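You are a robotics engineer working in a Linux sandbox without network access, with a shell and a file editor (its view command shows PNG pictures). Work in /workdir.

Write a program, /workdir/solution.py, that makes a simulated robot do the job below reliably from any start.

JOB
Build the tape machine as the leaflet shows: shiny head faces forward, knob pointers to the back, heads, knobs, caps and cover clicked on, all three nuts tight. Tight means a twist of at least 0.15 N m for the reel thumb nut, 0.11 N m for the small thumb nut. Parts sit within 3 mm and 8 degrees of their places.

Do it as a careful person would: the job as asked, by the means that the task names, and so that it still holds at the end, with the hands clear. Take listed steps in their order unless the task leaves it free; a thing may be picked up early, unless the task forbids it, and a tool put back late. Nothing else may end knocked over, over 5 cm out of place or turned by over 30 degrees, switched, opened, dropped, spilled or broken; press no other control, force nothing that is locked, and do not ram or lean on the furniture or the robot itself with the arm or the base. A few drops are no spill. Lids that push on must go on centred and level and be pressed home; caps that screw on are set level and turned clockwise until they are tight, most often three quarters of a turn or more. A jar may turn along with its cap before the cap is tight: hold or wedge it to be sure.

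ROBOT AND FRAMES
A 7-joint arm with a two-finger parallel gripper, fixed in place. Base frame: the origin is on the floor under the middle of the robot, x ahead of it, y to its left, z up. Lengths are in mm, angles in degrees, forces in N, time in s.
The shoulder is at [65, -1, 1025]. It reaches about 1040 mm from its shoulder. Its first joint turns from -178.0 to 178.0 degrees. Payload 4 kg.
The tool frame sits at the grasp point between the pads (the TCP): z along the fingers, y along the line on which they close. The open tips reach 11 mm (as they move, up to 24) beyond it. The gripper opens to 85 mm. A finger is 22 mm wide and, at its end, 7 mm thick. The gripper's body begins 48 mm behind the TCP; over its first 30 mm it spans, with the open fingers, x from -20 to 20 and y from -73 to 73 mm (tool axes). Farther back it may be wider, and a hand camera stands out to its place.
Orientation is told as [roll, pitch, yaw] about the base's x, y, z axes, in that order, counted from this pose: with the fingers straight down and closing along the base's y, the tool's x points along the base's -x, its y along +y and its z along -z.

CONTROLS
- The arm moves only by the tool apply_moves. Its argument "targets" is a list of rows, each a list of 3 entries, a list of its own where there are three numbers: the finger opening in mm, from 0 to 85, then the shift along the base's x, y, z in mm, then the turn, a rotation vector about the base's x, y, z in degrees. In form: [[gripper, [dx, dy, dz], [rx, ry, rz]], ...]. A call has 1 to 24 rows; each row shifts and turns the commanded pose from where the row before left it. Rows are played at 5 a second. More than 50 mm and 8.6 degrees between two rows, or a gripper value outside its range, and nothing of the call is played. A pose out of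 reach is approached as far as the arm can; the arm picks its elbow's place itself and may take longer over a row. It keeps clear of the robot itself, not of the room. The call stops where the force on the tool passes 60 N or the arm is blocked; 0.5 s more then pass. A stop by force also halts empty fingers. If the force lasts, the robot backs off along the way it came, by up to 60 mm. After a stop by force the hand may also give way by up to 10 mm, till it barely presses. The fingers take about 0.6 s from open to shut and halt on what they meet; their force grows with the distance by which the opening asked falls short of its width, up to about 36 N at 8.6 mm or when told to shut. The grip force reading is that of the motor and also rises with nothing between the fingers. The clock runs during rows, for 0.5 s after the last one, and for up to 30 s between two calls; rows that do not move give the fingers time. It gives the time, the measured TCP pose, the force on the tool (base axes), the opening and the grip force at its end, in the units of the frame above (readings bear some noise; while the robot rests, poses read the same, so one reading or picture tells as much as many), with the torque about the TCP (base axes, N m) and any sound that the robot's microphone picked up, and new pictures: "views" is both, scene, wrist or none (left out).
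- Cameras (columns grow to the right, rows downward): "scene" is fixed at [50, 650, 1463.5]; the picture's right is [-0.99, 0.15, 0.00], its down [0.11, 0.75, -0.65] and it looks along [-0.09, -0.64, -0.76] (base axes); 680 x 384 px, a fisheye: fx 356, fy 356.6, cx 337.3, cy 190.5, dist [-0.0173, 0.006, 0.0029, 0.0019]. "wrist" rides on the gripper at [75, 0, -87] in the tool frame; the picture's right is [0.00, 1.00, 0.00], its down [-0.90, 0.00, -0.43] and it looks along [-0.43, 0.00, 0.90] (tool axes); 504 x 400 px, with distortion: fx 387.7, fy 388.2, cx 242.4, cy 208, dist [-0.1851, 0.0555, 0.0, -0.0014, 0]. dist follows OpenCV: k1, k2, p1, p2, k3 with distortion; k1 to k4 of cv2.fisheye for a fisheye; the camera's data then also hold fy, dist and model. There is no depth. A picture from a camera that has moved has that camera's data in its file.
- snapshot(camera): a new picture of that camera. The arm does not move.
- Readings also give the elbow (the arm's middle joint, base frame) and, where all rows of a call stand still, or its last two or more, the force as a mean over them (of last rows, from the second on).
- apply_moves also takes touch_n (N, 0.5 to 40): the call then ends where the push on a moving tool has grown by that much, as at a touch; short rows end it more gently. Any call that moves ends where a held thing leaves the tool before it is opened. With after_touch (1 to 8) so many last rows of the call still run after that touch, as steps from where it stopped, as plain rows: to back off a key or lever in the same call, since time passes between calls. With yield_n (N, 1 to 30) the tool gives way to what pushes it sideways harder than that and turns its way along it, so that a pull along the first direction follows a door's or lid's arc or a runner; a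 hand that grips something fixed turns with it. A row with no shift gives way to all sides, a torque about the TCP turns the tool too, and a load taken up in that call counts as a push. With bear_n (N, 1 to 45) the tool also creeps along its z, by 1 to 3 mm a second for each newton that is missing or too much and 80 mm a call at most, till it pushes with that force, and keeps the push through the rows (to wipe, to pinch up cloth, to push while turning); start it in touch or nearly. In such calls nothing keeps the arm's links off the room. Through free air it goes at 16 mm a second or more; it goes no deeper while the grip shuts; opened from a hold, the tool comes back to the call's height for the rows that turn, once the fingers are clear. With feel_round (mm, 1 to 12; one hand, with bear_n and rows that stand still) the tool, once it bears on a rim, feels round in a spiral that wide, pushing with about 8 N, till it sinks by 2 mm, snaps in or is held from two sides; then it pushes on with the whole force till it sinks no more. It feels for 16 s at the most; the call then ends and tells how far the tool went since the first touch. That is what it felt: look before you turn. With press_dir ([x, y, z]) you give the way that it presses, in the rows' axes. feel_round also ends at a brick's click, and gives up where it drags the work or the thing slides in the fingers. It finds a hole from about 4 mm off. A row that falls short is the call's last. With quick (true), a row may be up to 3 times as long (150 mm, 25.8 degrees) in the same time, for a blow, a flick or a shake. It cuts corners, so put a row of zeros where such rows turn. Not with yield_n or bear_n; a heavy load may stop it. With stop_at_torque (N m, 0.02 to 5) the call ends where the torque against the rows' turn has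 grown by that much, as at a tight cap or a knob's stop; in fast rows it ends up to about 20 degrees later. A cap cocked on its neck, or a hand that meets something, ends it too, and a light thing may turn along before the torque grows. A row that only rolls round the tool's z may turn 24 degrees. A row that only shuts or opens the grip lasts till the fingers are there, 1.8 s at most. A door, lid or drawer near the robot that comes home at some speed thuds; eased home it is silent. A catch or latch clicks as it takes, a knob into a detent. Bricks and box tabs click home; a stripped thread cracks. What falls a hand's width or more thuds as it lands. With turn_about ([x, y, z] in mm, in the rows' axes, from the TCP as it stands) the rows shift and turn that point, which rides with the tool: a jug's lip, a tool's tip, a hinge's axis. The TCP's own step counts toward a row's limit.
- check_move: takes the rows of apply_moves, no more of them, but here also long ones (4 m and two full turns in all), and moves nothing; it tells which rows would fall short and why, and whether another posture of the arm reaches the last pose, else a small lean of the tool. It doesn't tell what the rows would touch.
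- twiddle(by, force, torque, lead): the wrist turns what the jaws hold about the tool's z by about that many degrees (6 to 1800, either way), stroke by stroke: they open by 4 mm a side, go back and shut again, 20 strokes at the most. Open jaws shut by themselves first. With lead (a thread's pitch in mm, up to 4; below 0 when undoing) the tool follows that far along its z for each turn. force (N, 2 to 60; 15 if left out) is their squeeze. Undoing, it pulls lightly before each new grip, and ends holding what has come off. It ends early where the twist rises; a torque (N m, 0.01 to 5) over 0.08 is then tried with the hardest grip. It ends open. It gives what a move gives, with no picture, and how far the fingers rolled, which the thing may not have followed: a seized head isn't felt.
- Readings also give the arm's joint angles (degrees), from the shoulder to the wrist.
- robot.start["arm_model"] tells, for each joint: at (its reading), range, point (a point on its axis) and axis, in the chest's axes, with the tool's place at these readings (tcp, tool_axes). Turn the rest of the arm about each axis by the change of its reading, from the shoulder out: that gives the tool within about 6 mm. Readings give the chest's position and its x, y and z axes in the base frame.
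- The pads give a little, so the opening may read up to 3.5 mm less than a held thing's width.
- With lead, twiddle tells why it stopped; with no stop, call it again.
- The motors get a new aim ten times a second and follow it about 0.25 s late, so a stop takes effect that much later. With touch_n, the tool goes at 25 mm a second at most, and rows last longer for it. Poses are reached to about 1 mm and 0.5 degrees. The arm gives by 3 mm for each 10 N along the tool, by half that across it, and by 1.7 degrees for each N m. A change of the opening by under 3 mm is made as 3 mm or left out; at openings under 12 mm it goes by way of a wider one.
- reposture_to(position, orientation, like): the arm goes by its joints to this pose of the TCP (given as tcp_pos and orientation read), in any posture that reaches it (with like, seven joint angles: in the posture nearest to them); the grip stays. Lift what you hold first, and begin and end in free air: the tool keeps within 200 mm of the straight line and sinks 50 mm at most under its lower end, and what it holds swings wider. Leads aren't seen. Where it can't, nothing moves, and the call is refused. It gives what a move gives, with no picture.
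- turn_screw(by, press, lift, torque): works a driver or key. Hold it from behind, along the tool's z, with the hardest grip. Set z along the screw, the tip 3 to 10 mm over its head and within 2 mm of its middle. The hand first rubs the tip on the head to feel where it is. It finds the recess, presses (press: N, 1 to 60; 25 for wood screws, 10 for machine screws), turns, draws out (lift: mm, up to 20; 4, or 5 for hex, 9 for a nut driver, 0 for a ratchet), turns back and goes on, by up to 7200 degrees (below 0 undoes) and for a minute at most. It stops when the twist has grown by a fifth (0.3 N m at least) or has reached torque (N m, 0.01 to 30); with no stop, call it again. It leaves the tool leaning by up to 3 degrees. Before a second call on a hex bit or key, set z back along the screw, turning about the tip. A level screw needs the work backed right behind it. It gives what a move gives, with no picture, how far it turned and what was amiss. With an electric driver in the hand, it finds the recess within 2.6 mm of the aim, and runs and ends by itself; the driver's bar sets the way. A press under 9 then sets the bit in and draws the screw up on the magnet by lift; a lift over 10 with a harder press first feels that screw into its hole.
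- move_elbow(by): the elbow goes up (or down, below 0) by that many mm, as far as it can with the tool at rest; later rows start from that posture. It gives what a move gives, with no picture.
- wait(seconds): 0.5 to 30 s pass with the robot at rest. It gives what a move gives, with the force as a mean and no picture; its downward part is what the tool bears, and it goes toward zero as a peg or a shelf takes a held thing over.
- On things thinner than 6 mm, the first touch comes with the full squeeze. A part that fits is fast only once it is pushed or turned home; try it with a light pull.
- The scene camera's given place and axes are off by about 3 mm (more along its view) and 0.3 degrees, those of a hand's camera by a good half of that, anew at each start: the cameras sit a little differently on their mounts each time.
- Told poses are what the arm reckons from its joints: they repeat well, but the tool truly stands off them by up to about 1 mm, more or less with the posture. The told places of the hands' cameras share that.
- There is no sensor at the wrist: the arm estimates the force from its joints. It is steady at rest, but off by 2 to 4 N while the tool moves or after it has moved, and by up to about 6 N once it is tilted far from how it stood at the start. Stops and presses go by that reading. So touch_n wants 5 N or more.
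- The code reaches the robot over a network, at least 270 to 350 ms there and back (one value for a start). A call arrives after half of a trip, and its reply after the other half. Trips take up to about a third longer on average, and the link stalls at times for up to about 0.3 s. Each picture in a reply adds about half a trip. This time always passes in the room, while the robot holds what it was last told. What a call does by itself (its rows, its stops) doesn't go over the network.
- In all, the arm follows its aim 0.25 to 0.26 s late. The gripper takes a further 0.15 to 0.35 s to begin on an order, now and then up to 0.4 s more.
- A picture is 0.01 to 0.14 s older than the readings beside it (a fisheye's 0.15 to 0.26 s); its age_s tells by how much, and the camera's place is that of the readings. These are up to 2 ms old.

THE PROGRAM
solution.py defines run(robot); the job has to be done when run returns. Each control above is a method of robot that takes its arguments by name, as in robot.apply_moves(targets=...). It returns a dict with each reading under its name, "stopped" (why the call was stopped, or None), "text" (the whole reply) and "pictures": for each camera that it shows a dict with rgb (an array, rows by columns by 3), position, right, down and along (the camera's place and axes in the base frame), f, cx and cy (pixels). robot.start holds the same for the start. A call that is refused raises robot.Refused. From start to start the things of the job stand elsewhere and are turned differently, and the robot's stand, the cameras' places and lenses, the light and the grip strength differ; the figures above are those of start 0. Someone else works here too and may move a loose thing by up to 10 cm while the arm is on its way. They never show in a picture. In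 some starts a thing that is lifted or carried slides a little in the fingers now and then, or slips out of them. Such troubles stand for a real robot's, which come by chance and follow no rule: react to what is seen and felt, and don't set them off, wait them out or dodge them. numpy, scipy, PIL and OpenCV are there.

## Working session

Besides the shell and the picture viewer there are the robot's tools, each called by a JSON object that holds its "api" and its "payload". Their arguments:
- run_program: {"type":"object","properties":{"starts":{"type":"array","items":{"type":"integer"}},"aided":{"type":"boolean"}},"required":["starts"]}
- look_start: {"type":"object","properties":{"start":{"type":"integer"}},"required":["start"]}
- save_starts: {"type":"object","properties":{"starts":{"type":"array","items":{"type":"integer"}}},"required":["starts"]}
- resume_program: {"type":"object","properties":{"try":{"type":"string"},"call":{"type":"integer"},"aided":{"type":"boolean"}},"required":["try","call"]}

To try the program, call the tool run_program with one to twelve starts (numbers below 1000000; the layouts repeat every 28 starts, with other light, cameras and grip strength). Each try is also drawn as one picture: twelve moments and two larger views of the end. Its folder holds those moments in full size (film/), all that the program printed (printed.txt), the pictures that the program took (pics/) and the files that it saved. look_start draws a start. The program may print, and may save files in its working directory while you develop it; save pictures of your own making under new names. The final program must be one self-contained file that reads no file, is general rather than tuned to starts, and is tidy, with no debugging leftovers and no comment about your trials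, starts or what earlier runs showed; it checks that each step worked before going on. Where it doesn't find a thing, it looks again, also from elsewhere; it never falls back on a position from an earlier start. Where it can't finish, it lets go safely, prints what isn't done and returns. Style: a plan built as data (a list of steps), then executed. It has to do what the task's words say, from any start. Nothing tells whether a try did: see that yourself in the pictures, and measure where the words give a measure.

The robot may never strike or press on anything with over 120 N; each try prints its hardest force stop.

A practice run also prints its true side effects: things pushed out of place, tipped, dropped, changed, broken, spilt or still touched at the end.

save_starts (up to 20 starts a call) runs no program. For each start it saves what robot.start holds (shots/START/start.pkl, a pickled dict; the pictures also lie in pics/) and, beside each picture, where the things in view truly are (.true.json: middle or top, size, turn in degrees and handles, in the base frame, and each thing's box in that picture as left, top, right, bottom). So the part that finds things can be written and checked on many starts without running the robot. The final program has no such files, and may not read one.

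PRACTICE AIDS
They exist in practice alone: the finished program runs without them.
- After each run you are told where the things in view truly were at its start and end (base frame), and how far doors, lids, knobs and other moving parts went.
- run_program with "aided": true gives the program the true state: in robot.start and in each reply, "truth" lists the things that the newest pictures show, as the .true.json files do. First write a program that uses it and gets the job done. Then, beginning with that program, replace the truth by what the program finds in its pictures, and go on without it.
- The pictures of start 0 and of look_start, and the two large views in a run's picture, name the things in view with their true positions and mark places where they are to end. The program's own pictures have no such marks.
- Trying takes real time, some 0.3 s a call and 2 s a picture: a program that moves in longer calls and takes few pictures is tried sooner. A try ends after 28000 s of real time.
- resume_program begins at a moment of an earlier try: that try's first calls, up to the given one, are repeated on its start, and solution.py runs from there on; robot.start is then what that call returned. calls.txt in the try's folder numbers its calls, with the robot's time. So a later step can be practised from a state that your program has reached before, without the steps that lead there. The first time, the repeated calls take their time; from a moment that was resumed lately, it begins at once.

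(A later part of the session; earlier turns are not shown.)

```bash
cd /workdir; cat src/10_head* src/20_kit* src/30_view*
```

```text
"""Builds the tape machine from its kit, in the order of the leaflet.

Lengths are in mm, angles in degrees, forces in N. A pose is a 4 x 4 matrix.
The hand's frame sits at the TCP: z points back along the fingers, y along the
line on which they close, and the hand camera stands on its -x side.
The deck's frame sits in the middle of the chassis' top: x right, y to the back.
A part's frame sits in the middle of its foot.
"""
from contextlib import suppress
from copy import copy
from dataclasses import dataclass, field, replace
from functools import cache, cached_property

import cv2
import numpy as np
from scipy.ndimage import gaussian_filter1d
from scipy.optimize import least_squares
from scipy.spatial import KDTree
from scipy.spatial.transform import Rotation


# ---------------------------------------------------------------- geometry

def pose(x=0.0, y=0.0, z=0.0, yaw=0.0, pitch=0.0, roll=0.0):
    matrix = np.eye(4)
    matrix[:3, :3] = Rotation.from_euler("xyz", [roll, pitch, yaw], degrees=True).as_matrix()
    matrix[:3, 3] = x, y, z
    return matrix


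def place_of(frame):
    return frame[:3, 3]


def yaw_of(frame):
    return np.degrees(np.arctan2(-frame[0, 1], frame[1, 1]))


def tilt_of(frame):
    return np.degrees(np.arccos(np.clip(frame[2, 2], -1, 1)))


def inverse(frame):
    return np.linalg.inv(frame)


def carry(frame, points):
    """Takes points given in a frame into that frame's parent."""
    return np.asarray(points, float) @ frame[:3, :3].T + frame[:3, 3]


def raised(frame, height):
    return pose(z=height) @ frame


def wrap(angle):
    return (angle + 180.0) % 360.0 - 180.0


def length(vectors):
    return np.linalg.norm(vectors, axis=-1)


def gap(a, b):
    """The level distance between two poses."""
    return length(a[:2, 3] - b[:2, 3])


def turn_between(a, b):
    return Rotation.from_matrix(b[:3, :3] @ a[:3, :3].T).as_rotvec(degrees=True)


def grid(*axes):
    return np.stack(np.meshgrid(*axes, indexing="ij"), -1).reshape(-1, len(axes)).astype(float)


def span(half, step):
    count = int(round(half / step))
    return np.arange(-count, count + 1) * step


# An outline has a row for each of its points: the place, the outward normal,
# and how the colour inside differs from that outside.
ANY = (0.0, 0.0, 0.0)
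LIGHTER = (0.58, 0.58, 0.58)
DARKER = (-0.58, -0.58, -0.58)
YELLOWER = (0.56, 0.24, -0.8)


def circle(radius, z, tint=ANY, x=0.0, y=0.0, count=36):
    angle = np.arange(count) * 2 * np.pi / count
    normal = np.c_[np.cos(angle), np.sin(angle), np.zeros(count)]
    return np.c_[normal * radius + (x, y, z), normal, np.tile(tint, (count, 1))]


def rectangle(left, right, front, back, z, tint=ANY, step=1.5):
    corners = np.array([(left, front, z), (right, front, z), (right, back, z), (left, back, z)], float)
    sides = []
    for a, b in zip(corners, np.roll(corners, -1, 0)):
        count = max(1, int(length(b - a) / step) - 1)
        points = np.linspace(a, b, count + 2)[1:-1]
        normal = np.cross(b - a, (0, 0, 1)) / length(b - a)
        sides.append(np.c_[points, np.tile([*normal, *tint], (count, 1))])
    return np.vstack(sides)


# A tone is the logarithm of red over green, of blue over green and of the brightness, each less that
# of the bench's top close by. A paint is its tone, its tone with a sheen on it, and how far they may be off.
BARE = ((0, 0, -0.6), (0, 0, 0.1), (0.07, 0.08, 0.4))
BLACK = ((0.22, 0.1, -0.8), (0.19, 0.15, -0.25), (0.11, 0.14, 0.35))
HOLE = ((0.3, -0.5, -1.8), (0.25, 0, -0.4), (0.4, 0.7, 0.5))
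STEEL = ((0.23, 0.07, 0.2), (0.17, 0.14, 0.85), (0.1, 0.12, 0.35))
WHITE = ((0.23, 0.09, 0.75), (0.14, 0.17, 1.0), (0.13, 0.12, 0.35))
CREAM = ((0.24, 0.03, 0.55), (0.2, 0.09, 0.9), (0.09, 0.12, 0.35))
BRASS = ((0.44, -0.62, -0.15), (0.38, -0.5, 0.55), (0.1, 0.2, 0.4))
DULL_BRASS = ((0.34, -0.3, -0.3), (0.42, -0.55, 0.3), (0.13, 0.25, 0.45))
YELLOW = ((0.4, -1.1, 0.2), (0.35, -0.55, 0.5), (0.1, 0.22, 0.45))
ORANGE = ((0.73, -0.6, 0.1), (0.6, -0.25, 0.42), (0.12, 0.18, 0.45))
RED = ((1.2, 0.0, -0.15), (0.8, 0.07, 0.25), (0.22, 0.2, 0.45))
DEEP_RED = ((1.5, -0.27, -0.6), (0.8, 0.05, 0.1), (0.3, 0.25, 0.45))
GREEN = ((-0.15, -0.18, -0.05), (-0.11, -0.13, 0.15), (0.07, 0.08, 0.4))
BLUE = ((-0.3, 0.74, -0.05), (-0.07, 0.52, 0.35), (0.16, 0.18, 0.5))
SLATE = ((0.05, 0.23, 0.1), (0.05, 0.22, 0.7), (0.08, 0.08, 0.4))
WOOD = ((0.56, -0.23, -0.1), (0.45, -0.1, 0.3), (0.15, 0.15, 0.5))
DIAL = ((0.25, -0.12, 0.55), (0.24, -0.08, 0.95), (0.12, 0.15, 0.4))


@dataclass
class Look:
    """How a thing looks from above, at a height over its foot."""
    height: float
    step: float     # the grain at which it is sought
    face: tuple     # a paint and the points that show it
    rim: np.ndarray    # points just beyond it, where the bench shows if it stands apart
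    marks: tuple = ()  # more paints with their points

    def patches(self, apart=True):
        """Each paint with its points, and the share of the score that is left if it is not there."""
        return [(*self.face, 0.0)] + [(BARE, self.rim, 0.05)] * apart + [(*mark, 0.3) for mark in self.marks]


def rings(*radii):
    return np.vstack([circle(radius, 0, count=24)[:, :2] for radius in radii])


def border(x, y):
    return rectangle(-x, x, -y, y, 0, step=4.0)[:, :2]


def patch(half_x, half_y, step, x=0.0, y=0.0):
    return grid(span(half_x, step), span(half_y, step)) + (x, y)


def spaced(start, end, step):
    count = max(1, round(length(np.atleast_1d(end - start)) / step))
    return np.linspace(start, end, 2 * count + 1)[1::2]


def prism(corners, low, high, step):
    """A prism's ridges. Each row has a place, a tangent, the normals of the faces that meet there, and a tint."""
    ends = np.roll(corners, -1, 0)
    tangents = np.c_[(ends - corners) / length(ends - corners)[:, None], np.zeros(len(ends))]
    normals = np.cross(tangents, (0, 0, 1))
    rows = []
    for start, end, tangent, normal, before in zip(corners, ends, tangents, normals, np.roll(normals, 1, 0)):
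        rows += [(*point, z, *tangent, *normal, 0, 0, up, *ANY)
                 for point in spaced(start, end, step) for z, up in ((low, -1), (high, 1))]
        rows += [(*start, z, 0, 0, 1, *normal, *before, *ANY) for z in spaced(low, high, step)]
    return np.array(rows)


def drawn(outline, normal):
    """An outline on a flat face, as ridges that have only the one normal."""
    return np.c_[outline[:, :3], np.cross(normal, outline[:, 3:6]),
                 np.tile((*normal, 0, 0, 0), (len(outline), 1)), outline[:, 6:]]


def spots(points, z, up):
    """Points on a level face, each with that face's normal."""
    return np.c_[points, np.tile((z, 0, 0, up), (len(points), 1))]


@dataclass
class Solid:
    """How a thing looks from any side."""
    ridges: np.ndarray
    skin: list       # paints with the spots that show them
    details: list    # the same for what tells its sides apart, each with a weight; below 0 for a paint that is absent


def solid(corners, heights, paints, inside, top=(), bottom=(), details=()):
    """A prism with paints on its top, wall and bottom, seen at the points inside, and with outlines on its ends."""
    low, high = heights
    ridges = prism(corners, low, high, 3.0 if np.abs(corners).max() < 20 else 6.0)
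    wall = ridges[ridges[:, 11] == -1]
    wall = np.c_[wall[:, :2], low + (high - low) * np.resize((0.3, 0.7, 0.5), len(wall)), wall[:, 6:9]]
    marks = [drawn(outline, (0, 0, up)) for outlines, up in ((top, 1), (bottom, -1)) for outline in outlines]
    return Solid(np.vstack([ridges] + marks), list(zip(paints, (spots(inside, high, 1), wall, spots(inside, low, -1)))),
                 list(details))


def disc(radius, count=20):
    return circle(radius, 0, count=count)[:, :2]


def bore(radius, z, x=0.0):
    return circle(radius, z, DARKER, x, count=12)


def hole(z, up):
    return HOLE, spots(disc(1, 4), z, up), 1


# ---------------------------------------------------------------- the kit

BENCH_Z = 740.0
DECK_Z = BENCH_Z + 58.0


@dataclass(eq=False)
class Kind:
    name: str
    count: int
    size: tuple            # along its x, y and z
    look: Look
    outline: np.ndarray    # the edges that show from above
    skirt: np.ndarray      # its lower edges, which show from their own side
    solid: Solid
    fit: str               # "loose", "click" or "screw"
    catch: float = 2.5     # no higher than this over its seat, it has found its post
    symmetry: int = 0      # the turn after which it is the same again; 0 if round
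    flats: tuple = ()      # the turns of the hand that grip it; any if empty
    hub: tuple = ()        # width and foot height of what is gripped, if not the whole part
    torque: float = 0.0
    middle: float = 0.0    # how far along y its middle lies from its bore
    either_way: bool = False    # whether it is the same upside down

    @property
    def height(self):
        return self.size[2]

    @property
    def radius(self):
        return max(self.size[:2]) / 2

    @property
    def centre(self):
        return np.array([0, self.middle, self.height / 2])

    @property
    def has_pointer(self):
        """Whether it has to face one way although it is round."""
        return bool(self.symmetry) and not self.flats

    @property
    def wall(self):
        """The height of what the fingers can grip."""
        return self.height - (self.hub[1] if self.hub else 0.0)

    @cached_property
    def body(self):
        """Points all over the part."""
        return np.vstack([self.solid.ridges[:, :3], self.solid.skin[0][1][:, :3]])

    def width(self, turn=0.0):
        """What the fingers span when the hand is turned so against the part."""
        if self.hub:
            return self.hub[0]
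        return self.size[1] if abs(np.cos(np.radians(turn))) > 0.7 else self.size[0]

    def misturn(self, frame, seat):
        """By how much the part, in a pose, is turned wrongly for a seat."""
        if not self.symmetry:
            return 0.0
        return abs(wrap((yaw_of(frame) - yaw_of(seat)) * 360 / self.symmetry)) * self.symmetry / 360

    def hold(self, turn, lean=0.0, roll=0.0):
        """The hand's pose in the part's frame when it grips it, turned, leaned and rolled so."""
        foot, wall, width = self.height - self.wall, self.wall, self.width(turn)
        sine, cosine = np.sin(np.radians(lean)), np.cos(np.radians(lean))
        corner = 11 * cosine - min(11 * cosine, 0.25 * wall * cosine / max(abs(sine), 1e-6))
        tips = max(4.0 if self.fit == "screw" else 2.0, 1 + (width / 2 + 11) * abs(np.sin(np.radians(roll))))
        return (pose(0, self.middle, foot + tips + 11 * abs(sine), turn)
                @ pose(x=-np.sign(lean) * corner, pitch=lean, roll=roll) @ pose(z=tip_depth(width)))

    def edges(self, frame, eye):
        """The edges that show from a place when the part has a pose."""
        sight = carry(inverse(frame), eye) - self.skirt[:, :3]
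        return np.vstack([self.outline, self.skirt[(sight * self.skirt[:, 3:6]).sum(1) > 0.2 * length(sight)]])


def head(name, paint):
    arc = circle(1, 0, count=24)[15:22]
    arc[:, :3], arc[:, 3:5] = arc[:, :3] * (8.9, 5.1, 0) + (0, -6.9, 19.5), arc[:, 3:5] * (0.7, 1)
    look = Look(20, 1.5, (paint, patch(6, 4, 2)), rings(16), [(STEEL, patch(4, 0, 2, y=-9.3))])
    outline = np.vstack([rectangle(-8.8, 8.8, -6.8, 6.8, 20.0), arc])
    skirt = rectangle(-8.8, 8.8, -6.8, 6.8, 0, step=1.0)
    corners = np.array([(9, -7), (9, 7), (-9, 7), (-9, -7), (-6.5, -10.4), (-2.4, -11.8), (2.4, -11.8), (6.5, -10.4)])
    front = np.array([(x, x * x / 24 - 12, z, x / 10, -0.85, 0) for x, z in grid((-6, 0, 6), (8, 12, 16))])
    shape = solid(corners, (0, 20), [paint] * 3, patch(6, 4, 4)[[0, 2, 5, 9, 12, 14]],
                  [rectangle(-9, 9, -7, 7, 20, step=2.5)[:6]], [rectangle(-4.2, 4.2, -1.6, 1.6, 0, DARKER, 1.2)],
                  [(STEEL, spots(look.marks[0][1], 20, 1), 1), hole(0, -1), (paint, front, -1)])
    shape.skin[1] = paint, shape.skin[1][1][shape.skin[1][1][:, 1] > -7]
    seams = [(9 * side, -7, z, 0, 0, 1, side, 0, 0, 0, 0, 0, *ANY) for side, z in grid((-1, 1), (6, 9, 12, 15, 18))]
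    seams += [(x, x * x / 24 - 12, 4, 1, 0, 0, 0, -1, 0, 0, 0, 0, *ANY) for x in (-5, -2, 2, 5)]
    shape.ridges = np.vstack([shape.ridges, seams])
    return Kind(name, 1, (18, 19, 20), look, outline, skirt[skirt[:, 4] >= 0], shape, "click", 7.1, 360,
                (0, 90, 180, 270), middle=-2.5)


def knob(name, paint):
    look = Look(18, 1.5, (paint, rings(5, 7.5)), rings(15), [(WHITE, patch(0, 3, 1.5, y=5.5))])
    pointer = rectangle(-1.3, 1.3, 0, 10.6, 18.4, LIGHTER, 1.0)
    shape = solid(disc(10.8), (0, 18), [paint] * 3, disc(7, 10), [pointer[::2]], [bore(3, 0)],
                  [(WHITE, spots(look.marks[0][1], 18, 1), 1), hole(0, -1)])
    return Kind(name, 1, (22, 22, 18), look, np.vstack([circle(10.0, 18.0), pointer]), circle(11, 0), shape,
                "click", 6.0, 360)


def reel(name, paint):
    look = Look(12.4, 3.0, (paint, rings(42, 46)), rings(57), [(BLACK, rings(8))])
    outline = np.vstack([circle(50.2, 12.4, count=60), circle(14.6, 24.0, count=24)])
    shape = solid(disc(50, 36), (0, 12.4), [paint] * 3, np.vstack([disc(22, 12), disc(33, 16), disc(44, 20)]),
                  [circle(14.8, 24, count=16)], [bore(4.2, 0)], [(BLACK, spots(disc(9, 8), 24, 1), 1)])
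    return Kind(name, 1, (100, 100, 24), look, outline, circle(50, 0), shape, "loose", hub=(30, 14))


def ring(name, count, width, height, paint, torque=0.0):
    """A roller or, with a torque, a nut; a nut has a collar under it."""
    radius = width / 2
    look = Look(height, 1.5, (paint, rings(6, radius - 2.5)), rings(radius + 4), [(HOLE, rings(1))])
    outline = np.vstack([circle(radius, height), circle(3.25, height, DARKER, count=20)])
    collar = [circle(0.66 * radius, 0, count=16)] if torque else []
    shape = solid(disc(radius), (3 if torque else 0, height), [paint] * 3, disc(radius - 3, 10),
                  [bore(3.2, height)], [bore(3.2, 0)] + collar, [hole(height, 1), hole(0, -1)])
    kind = Kind(name, count, (width, width, height), look, outline, circle(radius, 3 if torque else 2), shape, "loose")
    return replace(kind, fit="screw", catch=8.4, torque=torque) if torque else replace(kind, either_way=True)


ERASE_HEAD = head("erase head", BLACK)
RECORD_HEAD = head("record head", RED)
PLAY_HEAD = head("playback head", YELLOW)
SPEED_KNOB = knob("speed knob", ORANGE)
LEVEL_KNOB = knob("level knob", GREEN)
GUIDE_ROLLER = ring("guide roller", 2, 23.0, 18, WHITE)
PINCH_ROLLER = Kind(
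    "rubber pinch roller", 1, (28, 28, 18),
    Look(18, 1.5, (BLACK, rings(9.5, 12)), rings(18), [(DULL_BRASS, rings(5.5))]),
    np.vstack([circle(13.8, 17.7), circle(6.5, 18.3, LIGHTER, count=24), circle(4.3, 18.3, DARKER, count=20)]),
    circle(13.8, 0),
    solid(disc(14), (0, 18), [BLACK] * 3, disc(10.5, 10), *([circle(6.5, z, LIGHTER, count=12)] for z in (18, 0)),
          [(DULL_BRASS, spots(disc(5.5, 8), z, up), 1) for z, up in ((18, 1), (0, -1))]),
< truncated lines 353-432 >
...------------ pictures

def tip_depth(opening):
    """How far the finger tips reach beyond the TCP; they swing on links."""
    return 24.0 - 0.92 * (57.15 - np.sqrt(57.15 ** 2 - (opening / 2 - 4.9) ** 2))


def finger_boxes(opening):
    """Both fingers as boxes in the hand's frame, each a pair of opposite corners."""
    y, z = opening / 2, -tip_depth(opening)
    left = np.array([[(-11, y, z), (11, y + 7.5, z + 14)],
                     [(-11, y, z + 14), (11, y + 15, z + 38)],
                     [(-19, y, z + 38), (19, y + 34, z + 56)],
                     [(-20, y, z + 56), (20, min(y + 50, 73), z + 80)]])
    return np.sort(np.vstack([left, left * (1, -1, 1)]), axis=1)


def sample(image, pixels):
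    """The image's values at any array of pixel places; zero outside of it."""
    flat = pixels.reshape(-1, 2).astype(np.float32)
    rows = np.resize(flat, (-(-len(flat) // 1024), 1024, 2))
    values = cv2.remap(image, rows, None, cv2.INTER_LINEAR)
    return values.reshape(rows.size // 2, -1)[:len(flat)].reshape(pixels.shape[:-1] + image.shape[2:])


def tones(rgb):
    logs = np.log(rgb + 4)
    return np.stack([logs[..., 0] - logs[..., 1], logs[..., 2] - logs[..., 1], logs.mean(-1)], -1)


def likeness(tone, paint):
    plain, sheen, spread = np.float32(paint)
    offset, way = (tone - plain) / spread, (sheen - plain) / spread
    offset -= np.clip(offset @ way / (way @ way), 0, 1)[..., None] * way
    return 1 / (1 + 0.25 * (offset * offset).sum(-1) ** 2)


def bench_tone(views):
    """The tone of the green bench top in today's light."""
    seen = np.vstack([tones(view.rgb)[view.clear > 0] for view in views])[::7]
    tone = np.array([-0.12, -0.31, 4.1])
    for reach in (0.17, 0.12, 0.08, 0.06):
        near = seen[length(seen[:, :2] - tone[:2]) < reach]
        tone = np.median(near, 0) if len(near) > 200 else tone
    return tone


class View:
    """A picture of the hand camera.

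    `lens` is shared by all views and corrects the camera's told data: its place (3),
    its axes (3), its focal length, its centre (2) and its distortion.
    """

    def __init__(self, reply, lens):
        self.told = reply["pictures"]["wrist"]
        self.lens = lens
        self.hand = pose(*reply["tcp_pos"], *reply["orientation"][::-1])
        u, _, v = np.linalg.svd([self.told[axis] for axis in ("right", "down", "along")])
        self.axes = u @ v
        self.rgb = cv2.GaussianBlur(np.asarray(self.told["rgb"], np.float32), (0, 0), 0.7)
        self.tone = None
        self.clear = np.zeros(self.rgb.shape[:2], np.float32)
        self.clear[4:-4, 4:-4] = 1
        fingers = [grid(*np.linspace(low - 1, high + 1, 4).T) for low, high in finger_boxes(reply["gripper_width"])]
        self.clear = self.without(carry(self.hand, points) for points in fingers).clear

    def without(self, bodies):
        """The view less what lies behind some convex bodies, each given by its points."""
        view = copy(self)
        view.clear = self.clear.copy()
        for points in bodies:
            pixels = self.project(points)
            pixels = pixels[pixels[:, 0] > -999]
            if len(pixels) > 2:
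                cv2.fillConvexPoly(view.clear, cv2.convexHull(pixels.round().astype(np.int32)), 0)
        return view

    def balance(self, bench):
        """Takes the light's colour and its shadows out of the picture's tones."""
        tone = tones(self.rgb) - np.float32(bench)
        weight = ((length(tone[..., :2]) < 0.1) * self.clear)[..., None]
        ground = np.zeros(3, np.float32)
        for blur in (61, 15):
            ground = ((cv2.blur(cv2.blur(tone * weight, (blur, blur)), (blur, blur)) + 0.02 * ground)
                      / (cv2.blur(cv2.blur(weight, (blur, blur)), (blur, blur))[..., None] + 0.02))
        self.tone = tone - ground * np.float32([0.5, 0.5, 1])
        return self

    def footprint(self, level):
        """The middle of what the picture shows at a level, and about how far that reaches."""
        distance = (self.eye[2] - level) / max(-self.axes[2, 2], 0.5)
        return (self.eye + distance * self.axes[2])[:2], 0.95 * distance

    @property
    def eye(self):
        return self.told["position"] + self.lens[:3] @ self.axes

    def project(self, points, lens=None):
        lens, told = self.lens if lens is None else lens, self.told
        axes = cv2.Rodrigues(np.radians(lens[3:6]))[0] @ self.axes
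        local = (points - (told["position"] + lens[:3] @ self.axes)) @ axes.T
        depth = np.maximum(local[..., 2], 1e-3)
        x, y = local[..., 0] / depth, local[..., 1] / depth
        r2 = x * x + y * y
        k1, k2, p1, p2, k3 = told["dist"]
        bend = 1 + r2 * (k1 + lens[9] / 100 + r2 * (k2 + r2 * k3))
        zoom = 1 + lens[6] / 100
        pixels = np.stack([
            (x * bend + 2 * p1 * x * y + p2 * (r2 + 2 * x * x)) * told["f"] * zoom + told["cx"] + lens[7],
            (y * bend + 2 * p2 * x * y + p1 * (r2 + 2 * y * y)) * told["fy"] * zoom + told["cy"] + lens[8]], -1)
        pixels[r2 > 2.5] = -1000
        return pixels

    def shows(self, points):
        return sample(self.clear, self.project(points)) > 0.99

    def trace(self, outline, frame, lens=None):
        """The outline's pixels and its outward normals in the picture."""
        pixels = self.project(carry(frame, outline[:, :3]), lens)
        along = self.project(carry(frame, outline[:, :3] + 0.1 * np.cross((0, 0, 1), outline[:, 3:6])), lens) - pixels
        normals = np.c_[-along[:, 1], along[:, 0]]
        return pixels, normals / (length(normals)[:, None] + 1e-9)

    def edges(self, outline, frame, reach, lens=None):
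        """The edges within `reach` pixels of an outline: which points have one, where, and its normal."""
        pixels, normals = self.trace(outline, frame, lens)
        offsets = span(reach + 0.5, 0.1)
        across = pixels[:, None] + offsets[:, None] * normals[:, None]
        fall = -10 * gaussian_filter1d(sample(self.rgb, across), 5, axis=1, order=1, mode="nearest")
        strength = contrast(fall, outline[:, None, 6:])
        best = strength.argmax(1)
        found = ((strength.max(1) > 4) & (np.abs(offsets[best]) < reach)
                 & (sample(self.clear, across).min(1) > 0.99))
        return found, across[np.arange(len(best)), best][found], normals[found]

    def strength(self, pixels, across, tints):
        """How clear an edge (0 to 1) runs through each of some pixels, square to a step across it."""
        along = across[:, ::-1] * (1, -1)
        inside, outside = sample(self.rgb, pixels - across), sample(self.rgb, pixels + across)
        clutter = length(sample(self.rgb, pixels - along) - sample(self.rgb, pixels + along))
        strength = np.maximum(contrast(inside - outside, tints) - clutter, 0)
        return strength / (strength + 6 + 0.04 * length(inside + outside))

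    def match(self, outline, frame, shifts, blur=1.0):
        """For each level shift of an outline, how well edges lie along it (0 to 1)."""
        _, normals = self.trace(outline, frame)
        pixels = self.project(carry(frame, outline[:, :3]) + np.c_[shifts, np.zeros(len(shifts))][:, None])
        shown = sample(self.clear, pixels) > 0.99
        strength = self.strength(pixels, normals * blur, outline[:, 6:])
        return (strength * shown).sum(1) / np.maximum(shown.sum(1), 0.6 * len(outline))

    def best_match(self, outline, frame, shifts, turns, blur=1.0):
        """The best match of an outline among some shifts and turns of a pose, and its score."""
        scores = np.array([self.match(outline, frame @ pose(yaw=turn), shifts, blur) for turn in turns])
        turn, shift = np.unravel_index(scores.argmax(), scores.shape)
        return pose(*shifts[shift]) @ frame @ pose(yaw=turns[turn]), scores.max()

    def search(self, outline, frame, reach, step, turns):
        blur = max(1.0, 0.7 * step * self.told["f"] / length(self.eye - place_of(frame)))
        return self.best_match(outline, frame, grid(span(reach, step), span(reach, step)), turns, blur)

    def score(self, outline, frame):
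        return self.match(outline, frame, np.zeros((1, 2)))[0]


def contrast(difference, tint):
    return np.where(tint.any(-1), (difference * tint).sum(-1), length(difference))


def misfit(view, points, edges, lens=None):
    """How far points lie off their edges, with stray edges counting little."""
    found, pixels, normals = edges
    error = ((view.project(points[found], lens) - pixels) * normals).sum(1) / 0.4
    return np.sign(error) * np.sqrt(np.log1p(error * error))


def refine(views, outline, frame, spread, reaches=(3.0, 2.0, 1.5)):
    """Draws an outline on to the edges in some views.

    `spread` tells how far each argument of pose() may be off; at zero it is held.
    """
    spread = np.array(spread, float)
    change = np.zeros(len(spread))
    for reach in reaches:
        edges = [view.edges(outline, frame @ pose(*change * spread), reach) for view in views]

        def errors(trial):
            points = carry(frame @ pose(*trial * spread), outline[:, :3])
            return np.concatenate([misfit(view, points, e) for view, e in zip(views, edges)] + [trial])

        change = least_squares(errors, change, max_nfev=15).x
    return frame @ pose(*change * spread)


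def calibrate(views, deck, lens):
    """Fits the lens (in place) and the deck's pose to views of the deck from all round."""
    lens_spread = np.array([2, 2, 2, 0.2, 0.2, 0.2, 1, 1.5, 1.5, 0.5])
    arm_spread = np.array([0.2, 0.2, 0.2, 0.03, 0.03, 0.03])

    def unpack(values):
        lenses = [values[4:14] + np.r_[slack * arm_spread, np.zeros(4)] for slack in values[14:].reshape(-1, 6)]
        return deck @ pose(*values[:4]), lenses

    values = np.r_[np.zeros(4), lens, np.zeros(6 * len(views))]
    for reach in (7.0, 4.0, 2.5, 1.5):
        frame, lenses = unpack(values)
        edges = [view.edges(DECK_OUTLINE, frame, reach, own) for view, own in zip(views, lenses)]

        def errors(trial):
            frame, lenses = unpack(trial)
            points = carry(frame, DECK_OUTLINE[:, :3])
            priors = [[(frame[2, 3] - DECK_Z) / 0.3], trial[4:14] / lens_spread, trial[14:]]
            return np.concatenate([misfit(view, points, e, own) for view, e, own in zip(views, edges, lenses)]
                                  + priors)

        values = least_squares(errors, values, max_nfev=10).x
    lens[:] = values[4:14]
    return unpack(values)[0]


def paint_maps(views, paints, places):
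    """For each paint, how well any of the views shows it at some places."""
    maps = np.zeros((len(paints), *places.shape[:-1]), np.float32)
    for view in views:
        pixels = view.project(places)
        tone, shown = sample(view.tone, pixels), sample(view.clear, pixels)
        maps = np.maximum(maps, [likeness(tone, paint) * shown for paint in paints])
    return maps


def scan(views, look, level, middle, reach, turns=(0.0,), least=0.2):
    """The poses within reach of a middle where the views show a look, each with its score, best first."""
    patches = look.patches()
    margin = int(max(length(points).max() for _, points, _ in patches) / look.step) + 1
    axis = span(reach + margin * look.step, look.step)
    places = grid(axis + middle[0], axis + middle[1], [level + look.height]).reshape(len(axis), len(axis), 3)
    maps = paint_maps(views, [paint for paint, _, _ in patches], places)
    scores = np.ones((len(turns), *maps.shape[1:]), np.float32)
    for score, turn in zip(scores, turns):
        for shown, (_, points, floor) in zip(maps, patches):
            kernel = np.zeros((2 * margin + 1,) * 2, np.float32)
            cells = np.round(points @ pose(yaw=turn)[:2, :2].T / look.step).astype(int) + margin
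            np.add.at(kernel, tuple(cells.T), 1 / len(points))
            score *= floor + (1 - floor) * cv2.filter2D(shown, -1, kernel, borderType=cv2.BORDER_CONSTANT)
    best = scores.max(0)
    peaks = np.argwhere((best > least) & (best == cv2.dilate(best, np.ones((margin | 1,) * 2))))
    found = [(pose(*places[i, j, :2], level, turns[scores[:, i, j].argmax()]), best[i, j]) for i, j in peaks]
    return sorted(found, key=lambda each: -each[1])


def resemblance(view, look, frame, apart=True):
    """How well a view shows a look at a pose."""
    score = 1.0
    for paint, points, floor in look.patches(apart):
        places = carry(frame, np.c_[points, np.full(len(points), look.height)])
        score *= floor + (1 - floor) * paint_maps([view], [paint], places).mean()
    return score


def sharpen(view, kind, frame):
    """A part's exact pose near a rough one, and how well its edges fit there."""
    if kind.symmetry == 360:
        frame, _ = view.search(kind.outline, frame, 6, 1.2, span(180, 8))
    turns = span(min(8, 150 / kind.radius), 40 / kind.radius) if kind.symmetry else (0.0,)
    frame, _ = view.search(kind.outline, frame, 4 if kind.symmetry else 6, 0.8, turns)
    frame = refine([view], kind.outline, frame, (2, 2, 0, 5 * bool(kind.symmetry)), (2.0, 1.5))
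    return frame, view.score(kind.outline, frame)


def refit(views, kind, frame, reaches=(5.0, 3.0, 2.0, 1.5)):
    """Draws a part's pose on to its edges in some views from close by, and tells how well they then fit."""
    frame = refine(views, kind.edges(frame, views[-1].eye), frame, (2, 2, 0, 5 * bool(kind.symmetry)), reaches)
    return frame, np.mean([view.score(kind.edges(frame, view.eye), frame) for view in views])


def gauge(view, kind, frame):
    """The pose of a part between the fingers, near a supposed one, and how well its edges fit there."""
    outline = kind.edges(frame, view.eye)
    shifts = grid(span(9, 0.4), span(1.2, 0.4)) @ view.hand[:2, :2].T
    frame, _ = view.best_match(outline, frame, shifts, span(24 * kind.has_pointer, 3))
    frame = refine([view], outline, frame, (1, 1, 0, 3 * bool(kind.symmetry)), (2.0, 1.5))
    return frame, view.score(outline, frame)


def which_twin(high, low, frame):
    """Tells a guide roller from the small nut in views from two heights; gives the kind and its pose."""
    (roller, as_roller), (nut, as_nut) = (refit([high, low], kind, sharpen(high, kind, frame)[0])
                                          for kind in (GUIDE_ROLLER, SMALL_NUT))
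    return (GUIDE_ROLLER, roller) if as_roller > as_nut + 0.04 else (SMALL_NUT, nut)


def spot(view, kind):
    """The parts of a kind that stand on the bench in a view: each one's pose and score."""
    look, oblong = kind.look, kind.symmetry == 180
    rough = scan([view], replace(look, marks=()) if kind.symmetry else look, BENCH_Z, *view.footprint(BENCH_Z),
                 np.arange(0, 180, 5.0) if oblong else (0.0,))
    for frame, _ in rough[:kind.count + 3]:
        frame, edges = sharpen(view, kind, frame)
        paint = resemblance(view, look, frame)
        if edges > 0.42 and paint > 0.15:
            yield frame, np.sqrt(paint) * edges ** 2
```

```bash
cd /workdir; sed -n 135,218p src/20_kit.py; cat src/40_fallen.py src/50_arm.py
```

```text
    Look(18, 1.5, (BLACK, rings(9.5, 12)), rings(18), [(DULL_BRASS, rings(5.5))]),
    np.vstack([circle(13.8, 17.7), circle(6.5, 18.3, LIGHTER, count=24), circle(4.3, 18.3, DARKER, count=20)]),
    circle(13.8, 0),
    solid(disc(14), (0, 18), [BLACK] * 3, disc(10.5, 10), *([circle(6.5, z, LIGHTER, count=12)] for z in (18, 0)),
          [(DULL_BRASS, spots(disc(5.5, 8), z, up), 1) for z, up in ((18, 1), (0, -1))]),
    "loose", either_way=True)
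SMALL_NUT = ring("small thumb nut", 1, 22.2, 13, STEEL, torque=0.11)
CAP = Kind(
    "roller cap", 2, (18, 18, 12), Look(12, 1.5, (BLUE, rings(3, 6)), rings(13)), circle(7.9, 12), circle(9, 0),
    solid(disc(9), (0, 12), [BLUE] * 3, disc(6, 10), [], [bore(3, 0)],
          [(BLUE, spots(disc(1, 4), 12, 1), 1), hole(0, -1)]),
    "click", 4.5)
COVER = Kind(
    "head cover", 1, (142, 28, 10), Look(10, 3.0, (CREAM, border(68, 10)), border(78, 21)),
    np.vstack([rectangle(-71, 71, -14, 14, 10, LIGHTER, 4.0)]
              + [circle(3.3, 10, DARKER, x, count=16) for x in (-62, 62)]),
    rectangle(-71, 71, -14, 14, 0, step=4.0),
    solid(np.array([(71.0, -14), (71, 14), (-71, 14), (-71, -14)]), (0, 10), [CREAM] * 3, grid(span(63, 14), (-9, 9)),
          [bore(3.3, 10, -62), bore(3.3, 10, 62), rectangle(-53, 53, -3.4, 3.4, 10, step=6.0)],
          [bore(3.3, 0, -62), bore(3.3, 0, 62)]),
    "click", 4.5, 180, (0, 180))
PLATTER = Kind(
    "reel platter", 2, (56, 56, 10), Look(10, 2.0, (BLACK, rings(10, 17, 23)), rings(33)),
    np.vstack([circle(26.3, 9.6, DARKER, count=48), circle(4.2, 9.6, count=16)]), circle(27.6, 0),
    solid(disc(28, 28), (0, 9), [BLACK, STEEL, STEEL], np.vstack([disc(12, 6), disc(22, 12)]),
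          [circle(4.2, 10, count=12), circle(26.2, 10, DARKER, count=28)], [bore(4.2, 0)]),
    "loose")
FULL_REEL = reel("full reel", DEEP_RED)
EMPTY_REEL = reel("empty reel", STEEL)
REEL_NUT = ring("reel thumb nut", 2, 26.4, 15, BRASS, torque=0.15)
TWINS = {GUIDE_ROLLER: SMALL_NUT, SMALL_NUT: GUIDE_ROLLER}     # these differ in little but their height


@dataclass(eq=False)
class Step:
    panel: int       # the number of its picture in the leaflet
    kind: Kind
    seat: tuple      # where the part's foot ends, in the deck's frame
    entry: float     # the height of the tip of the post that it goes on

    @property
    def rise(self):
        return self.entry - self.seat[2]

    def __str__(self):
        side = "" if self.kind.count == 1 else "left " if self.seat[0] < 0 else "right "
        return f"step {self.panel}, {side}{self.kind.name}"


PLAN = [
    Step(2, ERASE_HEAD, (-34, -51, 0), 8.5),
    Step(2, RECORD_HEAD, (0, -51, 0), 8.5),
    Step(2, PLAY_HEAD, (34, -51, 0), 8.5),
    Step(3, SPEED_KNOB, (-118, -88, 1.5), 12.5),
    Step(3, LEVEL_KNOB, (-70, -88, 1.5), 12.5),
    Step(4, GUIDE_ROLLER, (-118, -35, 2), 29),
    Step(4, GUIDE_ROLLER, (118, -35, 2), 29),
    Step(4, PINCH_ROLLER, (94, -81, 2), 30),
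    Step(5, SMALL_NUT, (94, -81, 20), 30),
    Step(5, CAP, (-118, -35, 21), 29),
    Step(5, CAP, (118, -35, 21), 29),
    Step(6, COVER, (0, -52, 24), 32),
    Step(7, PLATTER, (-75, 45, 2), 46),
    Step(7, PLATTER, (75, 45, 2), 46),
    Step(8, FULL_REEL, (-75, 45, 12), 46),
    Step(8, EMPTY_REEL, (75, 45, 12), 46),
    Step(9, REEL_NUT, (-75, 45, 36), 46),
    Step(9, REEL_NUT, (75, 45, 36), 46),
]

# What stands on the bare deck: x, y, radius and height.
POSTS = [(-75, 45, 4, 46), (75, 45, 4, 46), (-118, -35, 3, 29), (118, -35, 3, 29), (94, -81, 4, 30),
         (94, -61, 3, 22), (-62, -52, 5, 32), (62, -52, 5, 32), (-118, -88, 3, 12.5), (-70, -88, 3, 12.5),
         (-34, -52, 4, 8.5), (0, -52, 4, 8.5), (34, -52, 4, 8.5)]
WASHERS = [(-75, 45, 7.9), (75, 45, 7.9), (-118, -35, 6.9), (118, -35, 6.9), (94, -81, 6.9)]
DECK_OUTLINE = np.vstack(
    [rectangle(-149.2, 149.2, -109.6, 109.6, 0, LIGHTER, 10.0),
     rectangle(-72.1, 72.1, -68.1, -35.9, 0, DARKER, 5.0),
     rectangle(-21.1, 37.1, -101.1, -78.9, 0, LIGHTER, 3.0)]
    + [circle(radius, 1.7, YELLOWER, x, y, 16) for x, y, radius in WASHERS])
DECK_LOOK = Look(0, 5.0, (SLATE, np.vstack([border(140, 100), border(100, 60)])), border(178, 128),
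                 [(WOOD, grid([-156, 156], span(100, 10))), (DIAL, patch(24, 6, 6, 8, -90))])




# ---------------------------------------------------------------- parts that lie any way up

QUARTER_TURNS = Rotation.create_group("O")


class Likeness:
    """Scores many poses of a part at once against one view, by its ridges and its paints."""

    def __init__(self, view, shape):
        def shown(paint):
            return (likeness(view.tone, (*paint[:2], np.multiply(paint[2], (1.25, 1.25, 2)))) - 0.5) * view.clear

        self.view, self.ridges = view, shape.ridges
        self.skin = [(shown(paint), points) for paint, points in shape.skin]
        self.details = [(shown(paint) * weight, points) for paint, points, weight in shape.details]

    def facing(self, frames, places, normals):
        """For each pose and place, the cosine between its normal and the way to the camera."""
        eyes = np.einsum("hji,hj->hi", frames[:, :3, :3], self.view.eye - frames[:, :3, 3])
        return (eyes @ normals.T - (places * normals).sum(1)) / length(eyes)[:, None]

    def pixels(self, frames, places):
        return self.view.project(np.einsum("nij,nj->ni", frames[:, :3, :3], places) + frames[:, :3, 3])

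    def of_ridges(self, frames, blur):
        view = self.view
        places, tangents, first, second, tints = np.split(self.ridges, 5, axis=1)
        a, b = self.facing(frames, places, first), self.facing(frames, places, second)
        inner = (a > 0) & (b > 0) & ((first * second).sum(1) < 0.5)
        which, row = np.nonzero(np.where(second.any(1), ((a > 0) != (b > 0)) | inner, a > 0.25))
        pixels = self.pixels(frames[which], places[row])
        along = self.pixels(frames[which], places[row] + 0.1 * tangents[row]) - pixels
        weight = np.minimum(10 * length(along) * length(view.eye - frames[which, :3, 3]) / view.told["f"], 1)
        weight *= sample(view.clear, pixels)
        strength = view.strength(pixels, along[:, ::-1] * (-blur, blur) / (length(along)[:, None] + 1e-9), tints[row])
        evidence = (strength - np.where(inner[which, row], 0.15, 0.3)) * weight
        return 2.5 * np.bincount(which, evidence, len(frames)) / (second[:, 2] != 0).sum()

    def of_paints(self, frames, patches):
        """How well some paints show, and how much of them faces the camera."""
        total, weight = np.zeros((2, len(frames)))
        for shown, points in patches:
            cosines = self.facing(frames, points[:, :3], points[:, 3:])
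            which, row = np.nonzero(cosines > 0.15)
            if len(which):
                share = cosines[which, row] / len(points)
                seen = sample(shown, self.pixels(frames[which], points[row, :3]))
                total += np.bincount(which, share * seen, len(frames))
                weight += np.bincount(which, share, len(frames))
        return total, weight

    def of(self, frames, blur):
        skin, weight = self.of_paints(frames, self.skin)
        return self.of_ridges(frames, blur) + skin / (weight + 1e-3) + 0.3 * self.of_paints(frames, self.details)[0]


def lying(views, kind, near, floor, effort=1.0):
    """The pose of a part that lies any way up near a point, on a floor or over it, and its score."""
    chance = np.random.default_rng(0)
    judges = [Likeness(view, kind.solid) for view in views]
    scale = np.mean([view.told["f"] / length(view.eye - near) for view in views])
    spread = 4 + kind.radius / 4

    def judge(turns, centres, blur):
        """The poses, their centres and their scores; resting on the floor counts for a little."""
        frames = np.tile(np.eye(4), (len(centres), 1, 1))
        frames[:, :3, :3] = turns.as_matrix()
        lowest = floor - (frames[:, 2, :3] @ (kind.body[::3] - kind.centre).T).min(1)
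        centres = np.c_[centres[:, :2], np.maximum(centres[:, 2], lowest)]
        frames[:, :3, 3] = centres - frames[:, :3, :3] @ kind.centre
        scores = np.mean([each.of(frames, max(1.0, blur * scale)) for each in judges], 0)
        return frames, centres, scores - 0.05 * np.minimum(centres[:, 2] - lowest, 3) / 3

    def climb(turns, centres, stride):
        """Lets each guess wander uphill in ever smaller steps, and drops the worst on the way."""
        for step in np.geomspace(stride, 0.2, 13):
            brood = max(16, int(800 * effort) // len(centres))
            parent = np.repeat(np.arange(len(centres)), brood)
            size = step * chance.uniform(0.2, 1, (len(parent), 1)) * (np.arange(len(parent)) % brood > 0)[:, None]
            spin = chance.normal(0, 1.3 / kind.radius, (len(parent), 3))
            spin[chance.random(len(parent)) < 0.3, :2] = 0
            turns = Rotation.from_rotvec(size * spin) * turns[parent]
            frames, centres, scores = judge(
                turns, centres[parent] + size * chance.normal(0, 0.8, (len(parent), 3)), 1.2 * step)
            best = scores.reshape(-1, brood).argmax(1) + np.arange(0, len(parent), brood)
            best = best[np.argsort(-scores[best])][:max(3, int(0.8 * len(best)))]
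            turns, centres = turns[best], centres[best]
        return scores[best[0]], frames[best[0]], turns, centres

    count = int(3000 * effort)
    askew = chance.random(count) < 0.4
    angles = np.c_[90 * chance.integers(0, 4, (count, 2)), chance.uniform(0, 360, count)]
    angles[askew, :2] += chance.normal(0, 25, (askew.sum(), 2))
    turns = Rotation.from_euler("zyz", angles, degrees=True)
    centres = near + chance.normal(0, spread, (count, 3))
    centres[~askew, 2] = floor
    _, centres, scores = judge(turns, centres, 0.8 * spread)
    best = np.argsort(-scores)[:int(60 * effort)]
    result = climb(turns[best], centres[best], 0.6 * spread)
    for _ in range(int(2 * effort)):
        turns, centres = result[2:]
        turned = Rotation.concatenate([turns[0] * QUARTER_TURNS, turns[1] * QUARTER_TURNS])
        result = max(result, climb(turned, np.repeat(centres[:2], 24, 0), 1.5), key=lambda each: each[0])
    return result[1], result[0]


def blotches(views, kind, level, middle, reach):
    """The places at a level where the views agree on a part's colours, each with its score."""
    axis = span(reach, 3.0)
    places = grid(axis + middle[0], axis + middle[1], [level]).reshape(len(axis), len(axis), 3)
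    paints = list(dict.fromkeys(paint for paint, _ in kind.solid.skin))
    colour = sum(paint_maps([view], paints, places).max(0) for view in views)
    colour = (colour / np.maximum(sum(view.shows(places) for view in views), 1)) ** 2
    score = cv2.GaussianBlur(colour, (0, 0), kind.radius / 7) - cv2.GaussianBlur(colour, (0, 0), kind.radius / 2.5)
    peaks = (score > 0.03) & (score == cv2.dilate(score, np.ones((int(kind.radius / 1.5) | 1,) * 2)))
    return list(zip(places[peaks], score[peaks]))


# ---------------------------------------------------------------- the arm

SHOULDER = np.array([60.0, 0.0, 1025.0])
UPPER_ARM, FOREARM = 420.0, 314.0
NEAREST, FARTHEST = 262.0, 716.0      # how far the wrist may be from the shoulder
WRIST, CAMERA = (0.0, 0.0, 309.5), (-75.0, 0.0, 87.0)          # in the hand's frame, like these boxes:
BODY_BOXES = np.array([[(-38, -66, 62), (38, 66, 145)],        # gripper
                       [(-102, -26, 74), (-20, 26, 125)],      # hand camera
                       [(-85, -48, 135), (47, 48, 200)],       # flange
                       [(-47, -47, 200), (47, 47, 350)]], float)


class Trouble(Exception):
    """Something did not go as it should."""


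def bearing(point):
    return np.degrees(np.arctan2(point[1] - SHOULDER[1], point[0] - SHOULDER[0]))


def distance_out(point):
    return length(point[:2] - SHOULDER[:2])


def around(radius, angle, z):
    return np.array([*(SHOULDER[:2] + radius * np.array([np.cos(np.radians(angle)), np.sin(np.radians(angle))])), z])


def stretch(hand):
    return length(carry(hand, WRIST) - SHOULDER)


def reachable(hand):
    return NEAREST <= stretch(hand) <= FARTHEST


def twist_of(hand):
    """The hand's turn against the arm; the last joint has its stops at 0 and 360."""
    return (yaw_of(hand) - bearing(place_of(hand))) % 360


def wrist_allows(hand):
    """Whether the last three joints keep well within their ranges at a pose in reach, with the elbow up."""
    wrist, distance = carry(hand, WRIST), stretch(hand)
    slope = (np.arccos((wrist[2] - SHOULDER[2]) / distance)
             + np.arccos((FOREARM ** 2 + distance ** 2 - UPPER_ARM ** 2) / (2 * FOREARM * distance)))
    joints = inverse(pose(yaw=bearing(wrist), pitch=np.degrees(slope))) @ hand @ pose(roll=180)
    roll, turn = np.degrees(np.arctan2([joints[1, 2], joints[2, 1]], [joints[0, 2], -joints[2, 0]]))
    return abs(roll) < 100 and 8 < tilt_of(joints) < 113 and abs(turn) < 160


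def eased(hand):
    """A pose in free air, leaned outward or inward as far as the arm needs to reach it."""
    outward = pose(*place_of(hand), bearing(place_of(hand)))
    way = -1 if stretch(hand) > FARTHEST else 1
    for lean in np.arange(0, 50, 0.5):
        leaned = outward @ pose(pitch=way * lean) @ inverse(outward) @ hand
        if reachable(leaned):
            break
    return leaned


def aimed(target, distance, twist, pitch):
    """The hand's pose, twisted and pitched so, from which its camera has a point in the middle of its picture."""
    yaw = bearing(target) + twist
    sight = carry(pose(yaw=yaw, pitch=pitch), CAMERA + distance * np.array([0.43, 0, -0.903]))
    return eased(pose(*(target - sight), yaw, pitch))


def upright(frame):
    return pose(*place_of(frame), yaw_of(frame))


def backed(hand, distance):
    """A pose drawn back as nearly upward as it can be with the pads sliding along what lies between them."""
    way = (0, 0, 1) - hand[2, 1] * hand[:3, 1]
    return pose(*distance * way / length(way)) @ hand


class Arm:
    def __init__(self, robot):
        self.robot = robot
        self.reply = robot.start
        self.opening = min(85.0, self.width)
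        self.lens = np.zeros(10)
        self.clicked = False     # whether a catch has been heard to take since the last part was lifted
        self.load = None         # the part in the fingers, with its pose in the hand's frame
        self.left_at = None      # where a part left the fingers, till it has been seen again

    @property
    def hand(self):
        return pose(*self.reply["tcp_pos"], *self.reply["orientation"][::-1])

    @property
    def width(self):
        return self.reply["gripper_width"]

    @property
    def carried(self):
        return self.hand @ self.load.frame

    def unload(self):
        self.left_at, self.load = place_of(self.carried), None

    def call(self, control, **arguments):
        before = self.width
        try:
            self.reply = getattr(self.robot, control)(**arguments)
        except self.robot.Refused as refusal:
            raise Trouble(f"the robot refused to move: {refusal}") from refusal
        heard = str(self.reply.get("heard"))
        if "snap" in heard or "pop" in heard:
            self.clicked = heard.rfind("snap") > heard.rfind("pop")
        if self.load and (self.width < before - 4 or "left the tool" in str(self.reply["stopped"])):
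            self.unload()
            raise Trouble("the part slipped out of the fingers")

    def rows(self, poses, step):
        rows, last = [], self.hand
        for target in poses:
            shift, turn = place_of(target) - place_of(last), turn_between(last, target)
            count = int(max(length(shift) / step, length(turn) / 8.4)) + 1
            rows += [[float(self.opening), (shift / count).tolist(), (turn / count).tolist()]] * count
            last = target
        return rows

    def still(self, count):
        return [[float(self.opening), [0, 0, 0], [0, 0, 0]]] * count

    def move(self, *poses, step=48.0, rest=0, look=False, **options):
        """Goes straight through some poses; a stop ends the move."""
        rows = self.rows(poses, step) + self.still(rest + 2 * look)
        for first in range(0, len(rows), 24):
            views = "wrist" if look and first + 24 >= len(rows) else "none"
            self.call("apply_moves", targets=rows[first:first + 24], views=views, **options)
            if self.reply["stopped"]:
                break

    def touch_down(self, goal, step=2.0):
        """Goes slowly down towards a pose till the hand or its load touches something."""
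        self.move(goal, step=step, touch_n=6)

    def view(self):
        if "wrist" not in (self.reply.get("pictures") or {}):
            self.reply = {**self.reply, "pictures": self.robot.snapshot(camera="wrist")["pictures"]}
        return View(self.reply, self.lens)

    def set_fingers(self, opening, look=False):
        self.opening = float(np.clip(opening, 0, 85))
        self.call("apply_moves", targets=self.still(3), views="wrist" if look else "none")

    def bear(self, force, rows=4, **options):
        self.call("apply_moves", targets=self.still(rows), bear_n=force, **options)

    def push(self, force):
        """Bears straight down: the arm gives outward under a load, and a slant inward makes up for that."""
        point = place_of(self.hand)
        way = pose(yaw=bearing(point))[:3, :3] @ (-np.clip(distance_out(point) / 1500, 0.2, 0.36), 0, -1)
        self.bear(force, 6, press_dir=(way / length(way)).tolist())

    def settle(self, target, tolerance):
        for _ in range(3):
            if length(place_of(self.hand) - place_of(target)) < tolerance:
                break
            self.move(target, rest=1)

    def contorted(self):
        return abs(wrap(self.reply["joint angles"][0] - bearing(carry(self.hand, WRIST)))) > 50

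    def unfold(self, height):
        """Brings the arm into its plain posture, the elbow up, in free air."""
        x, y, z = place_of(self.hand)
        self.move(eased(pose(x, y, max(height, z), yaw_of(self.hand))))
        angle = np.clip(bearing((x, y)), -80, 80)
        self.call("reposture_to", position=around(400, angle, height).tolist(),
                  orientation=[0, 0, wrap(angle + 180)], like=[angle, 15, 0, 80, 0, 85, 0])

    def route(self, goal, height, inner=None):
        """The poses on a way to a goal: up to a height, round the arm's foot, and down."""
        def polar(hand, twist_near):
            roll, pitch, yaw = Rotation.from_matrix(hand[:3, :3]).as_euler("xyz", degrees=True)
            point = place_of(hand)
            twist = twist_near + wrap(yaw - bearing(point) - twist_near)
            return distance_out(point), bearing(point), point[2], twist, pitch, roll

        stations = np.repeat([polar(self.hand, self.reply["joint angles"][6] + 180), polar(goal, 180)], 3, axis=0)
        stations[1:-1, 2] = np.maximum(stations[1:-1, 2], height)
        for middle in stations[2:4]:
            middle[0] = min(middle[0], inner or np.inf)
            middle[4:] *= length(middle[4:]) < 35
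        poses = []
        for a, b in zip(stations, stations[1:]):
            shift = b - a
            far = length([shift[0], shift[2], np.radians(shift[1]) * max(a[0], b[0])])
            count = int(np.ceil(max(far / 46, length([shift[1] + shift[3], shift[4], shift[5]]) / 8) - 1e-3))
            for radius, angle, z, twist, pitch, roll in np.linspace(a, b, count + 1)[1:]:
                poses.append(eased(pose(*around(radius, angle, z), angle + twist, pitch, roll)))
        return poses[:-1] + [goal]
```

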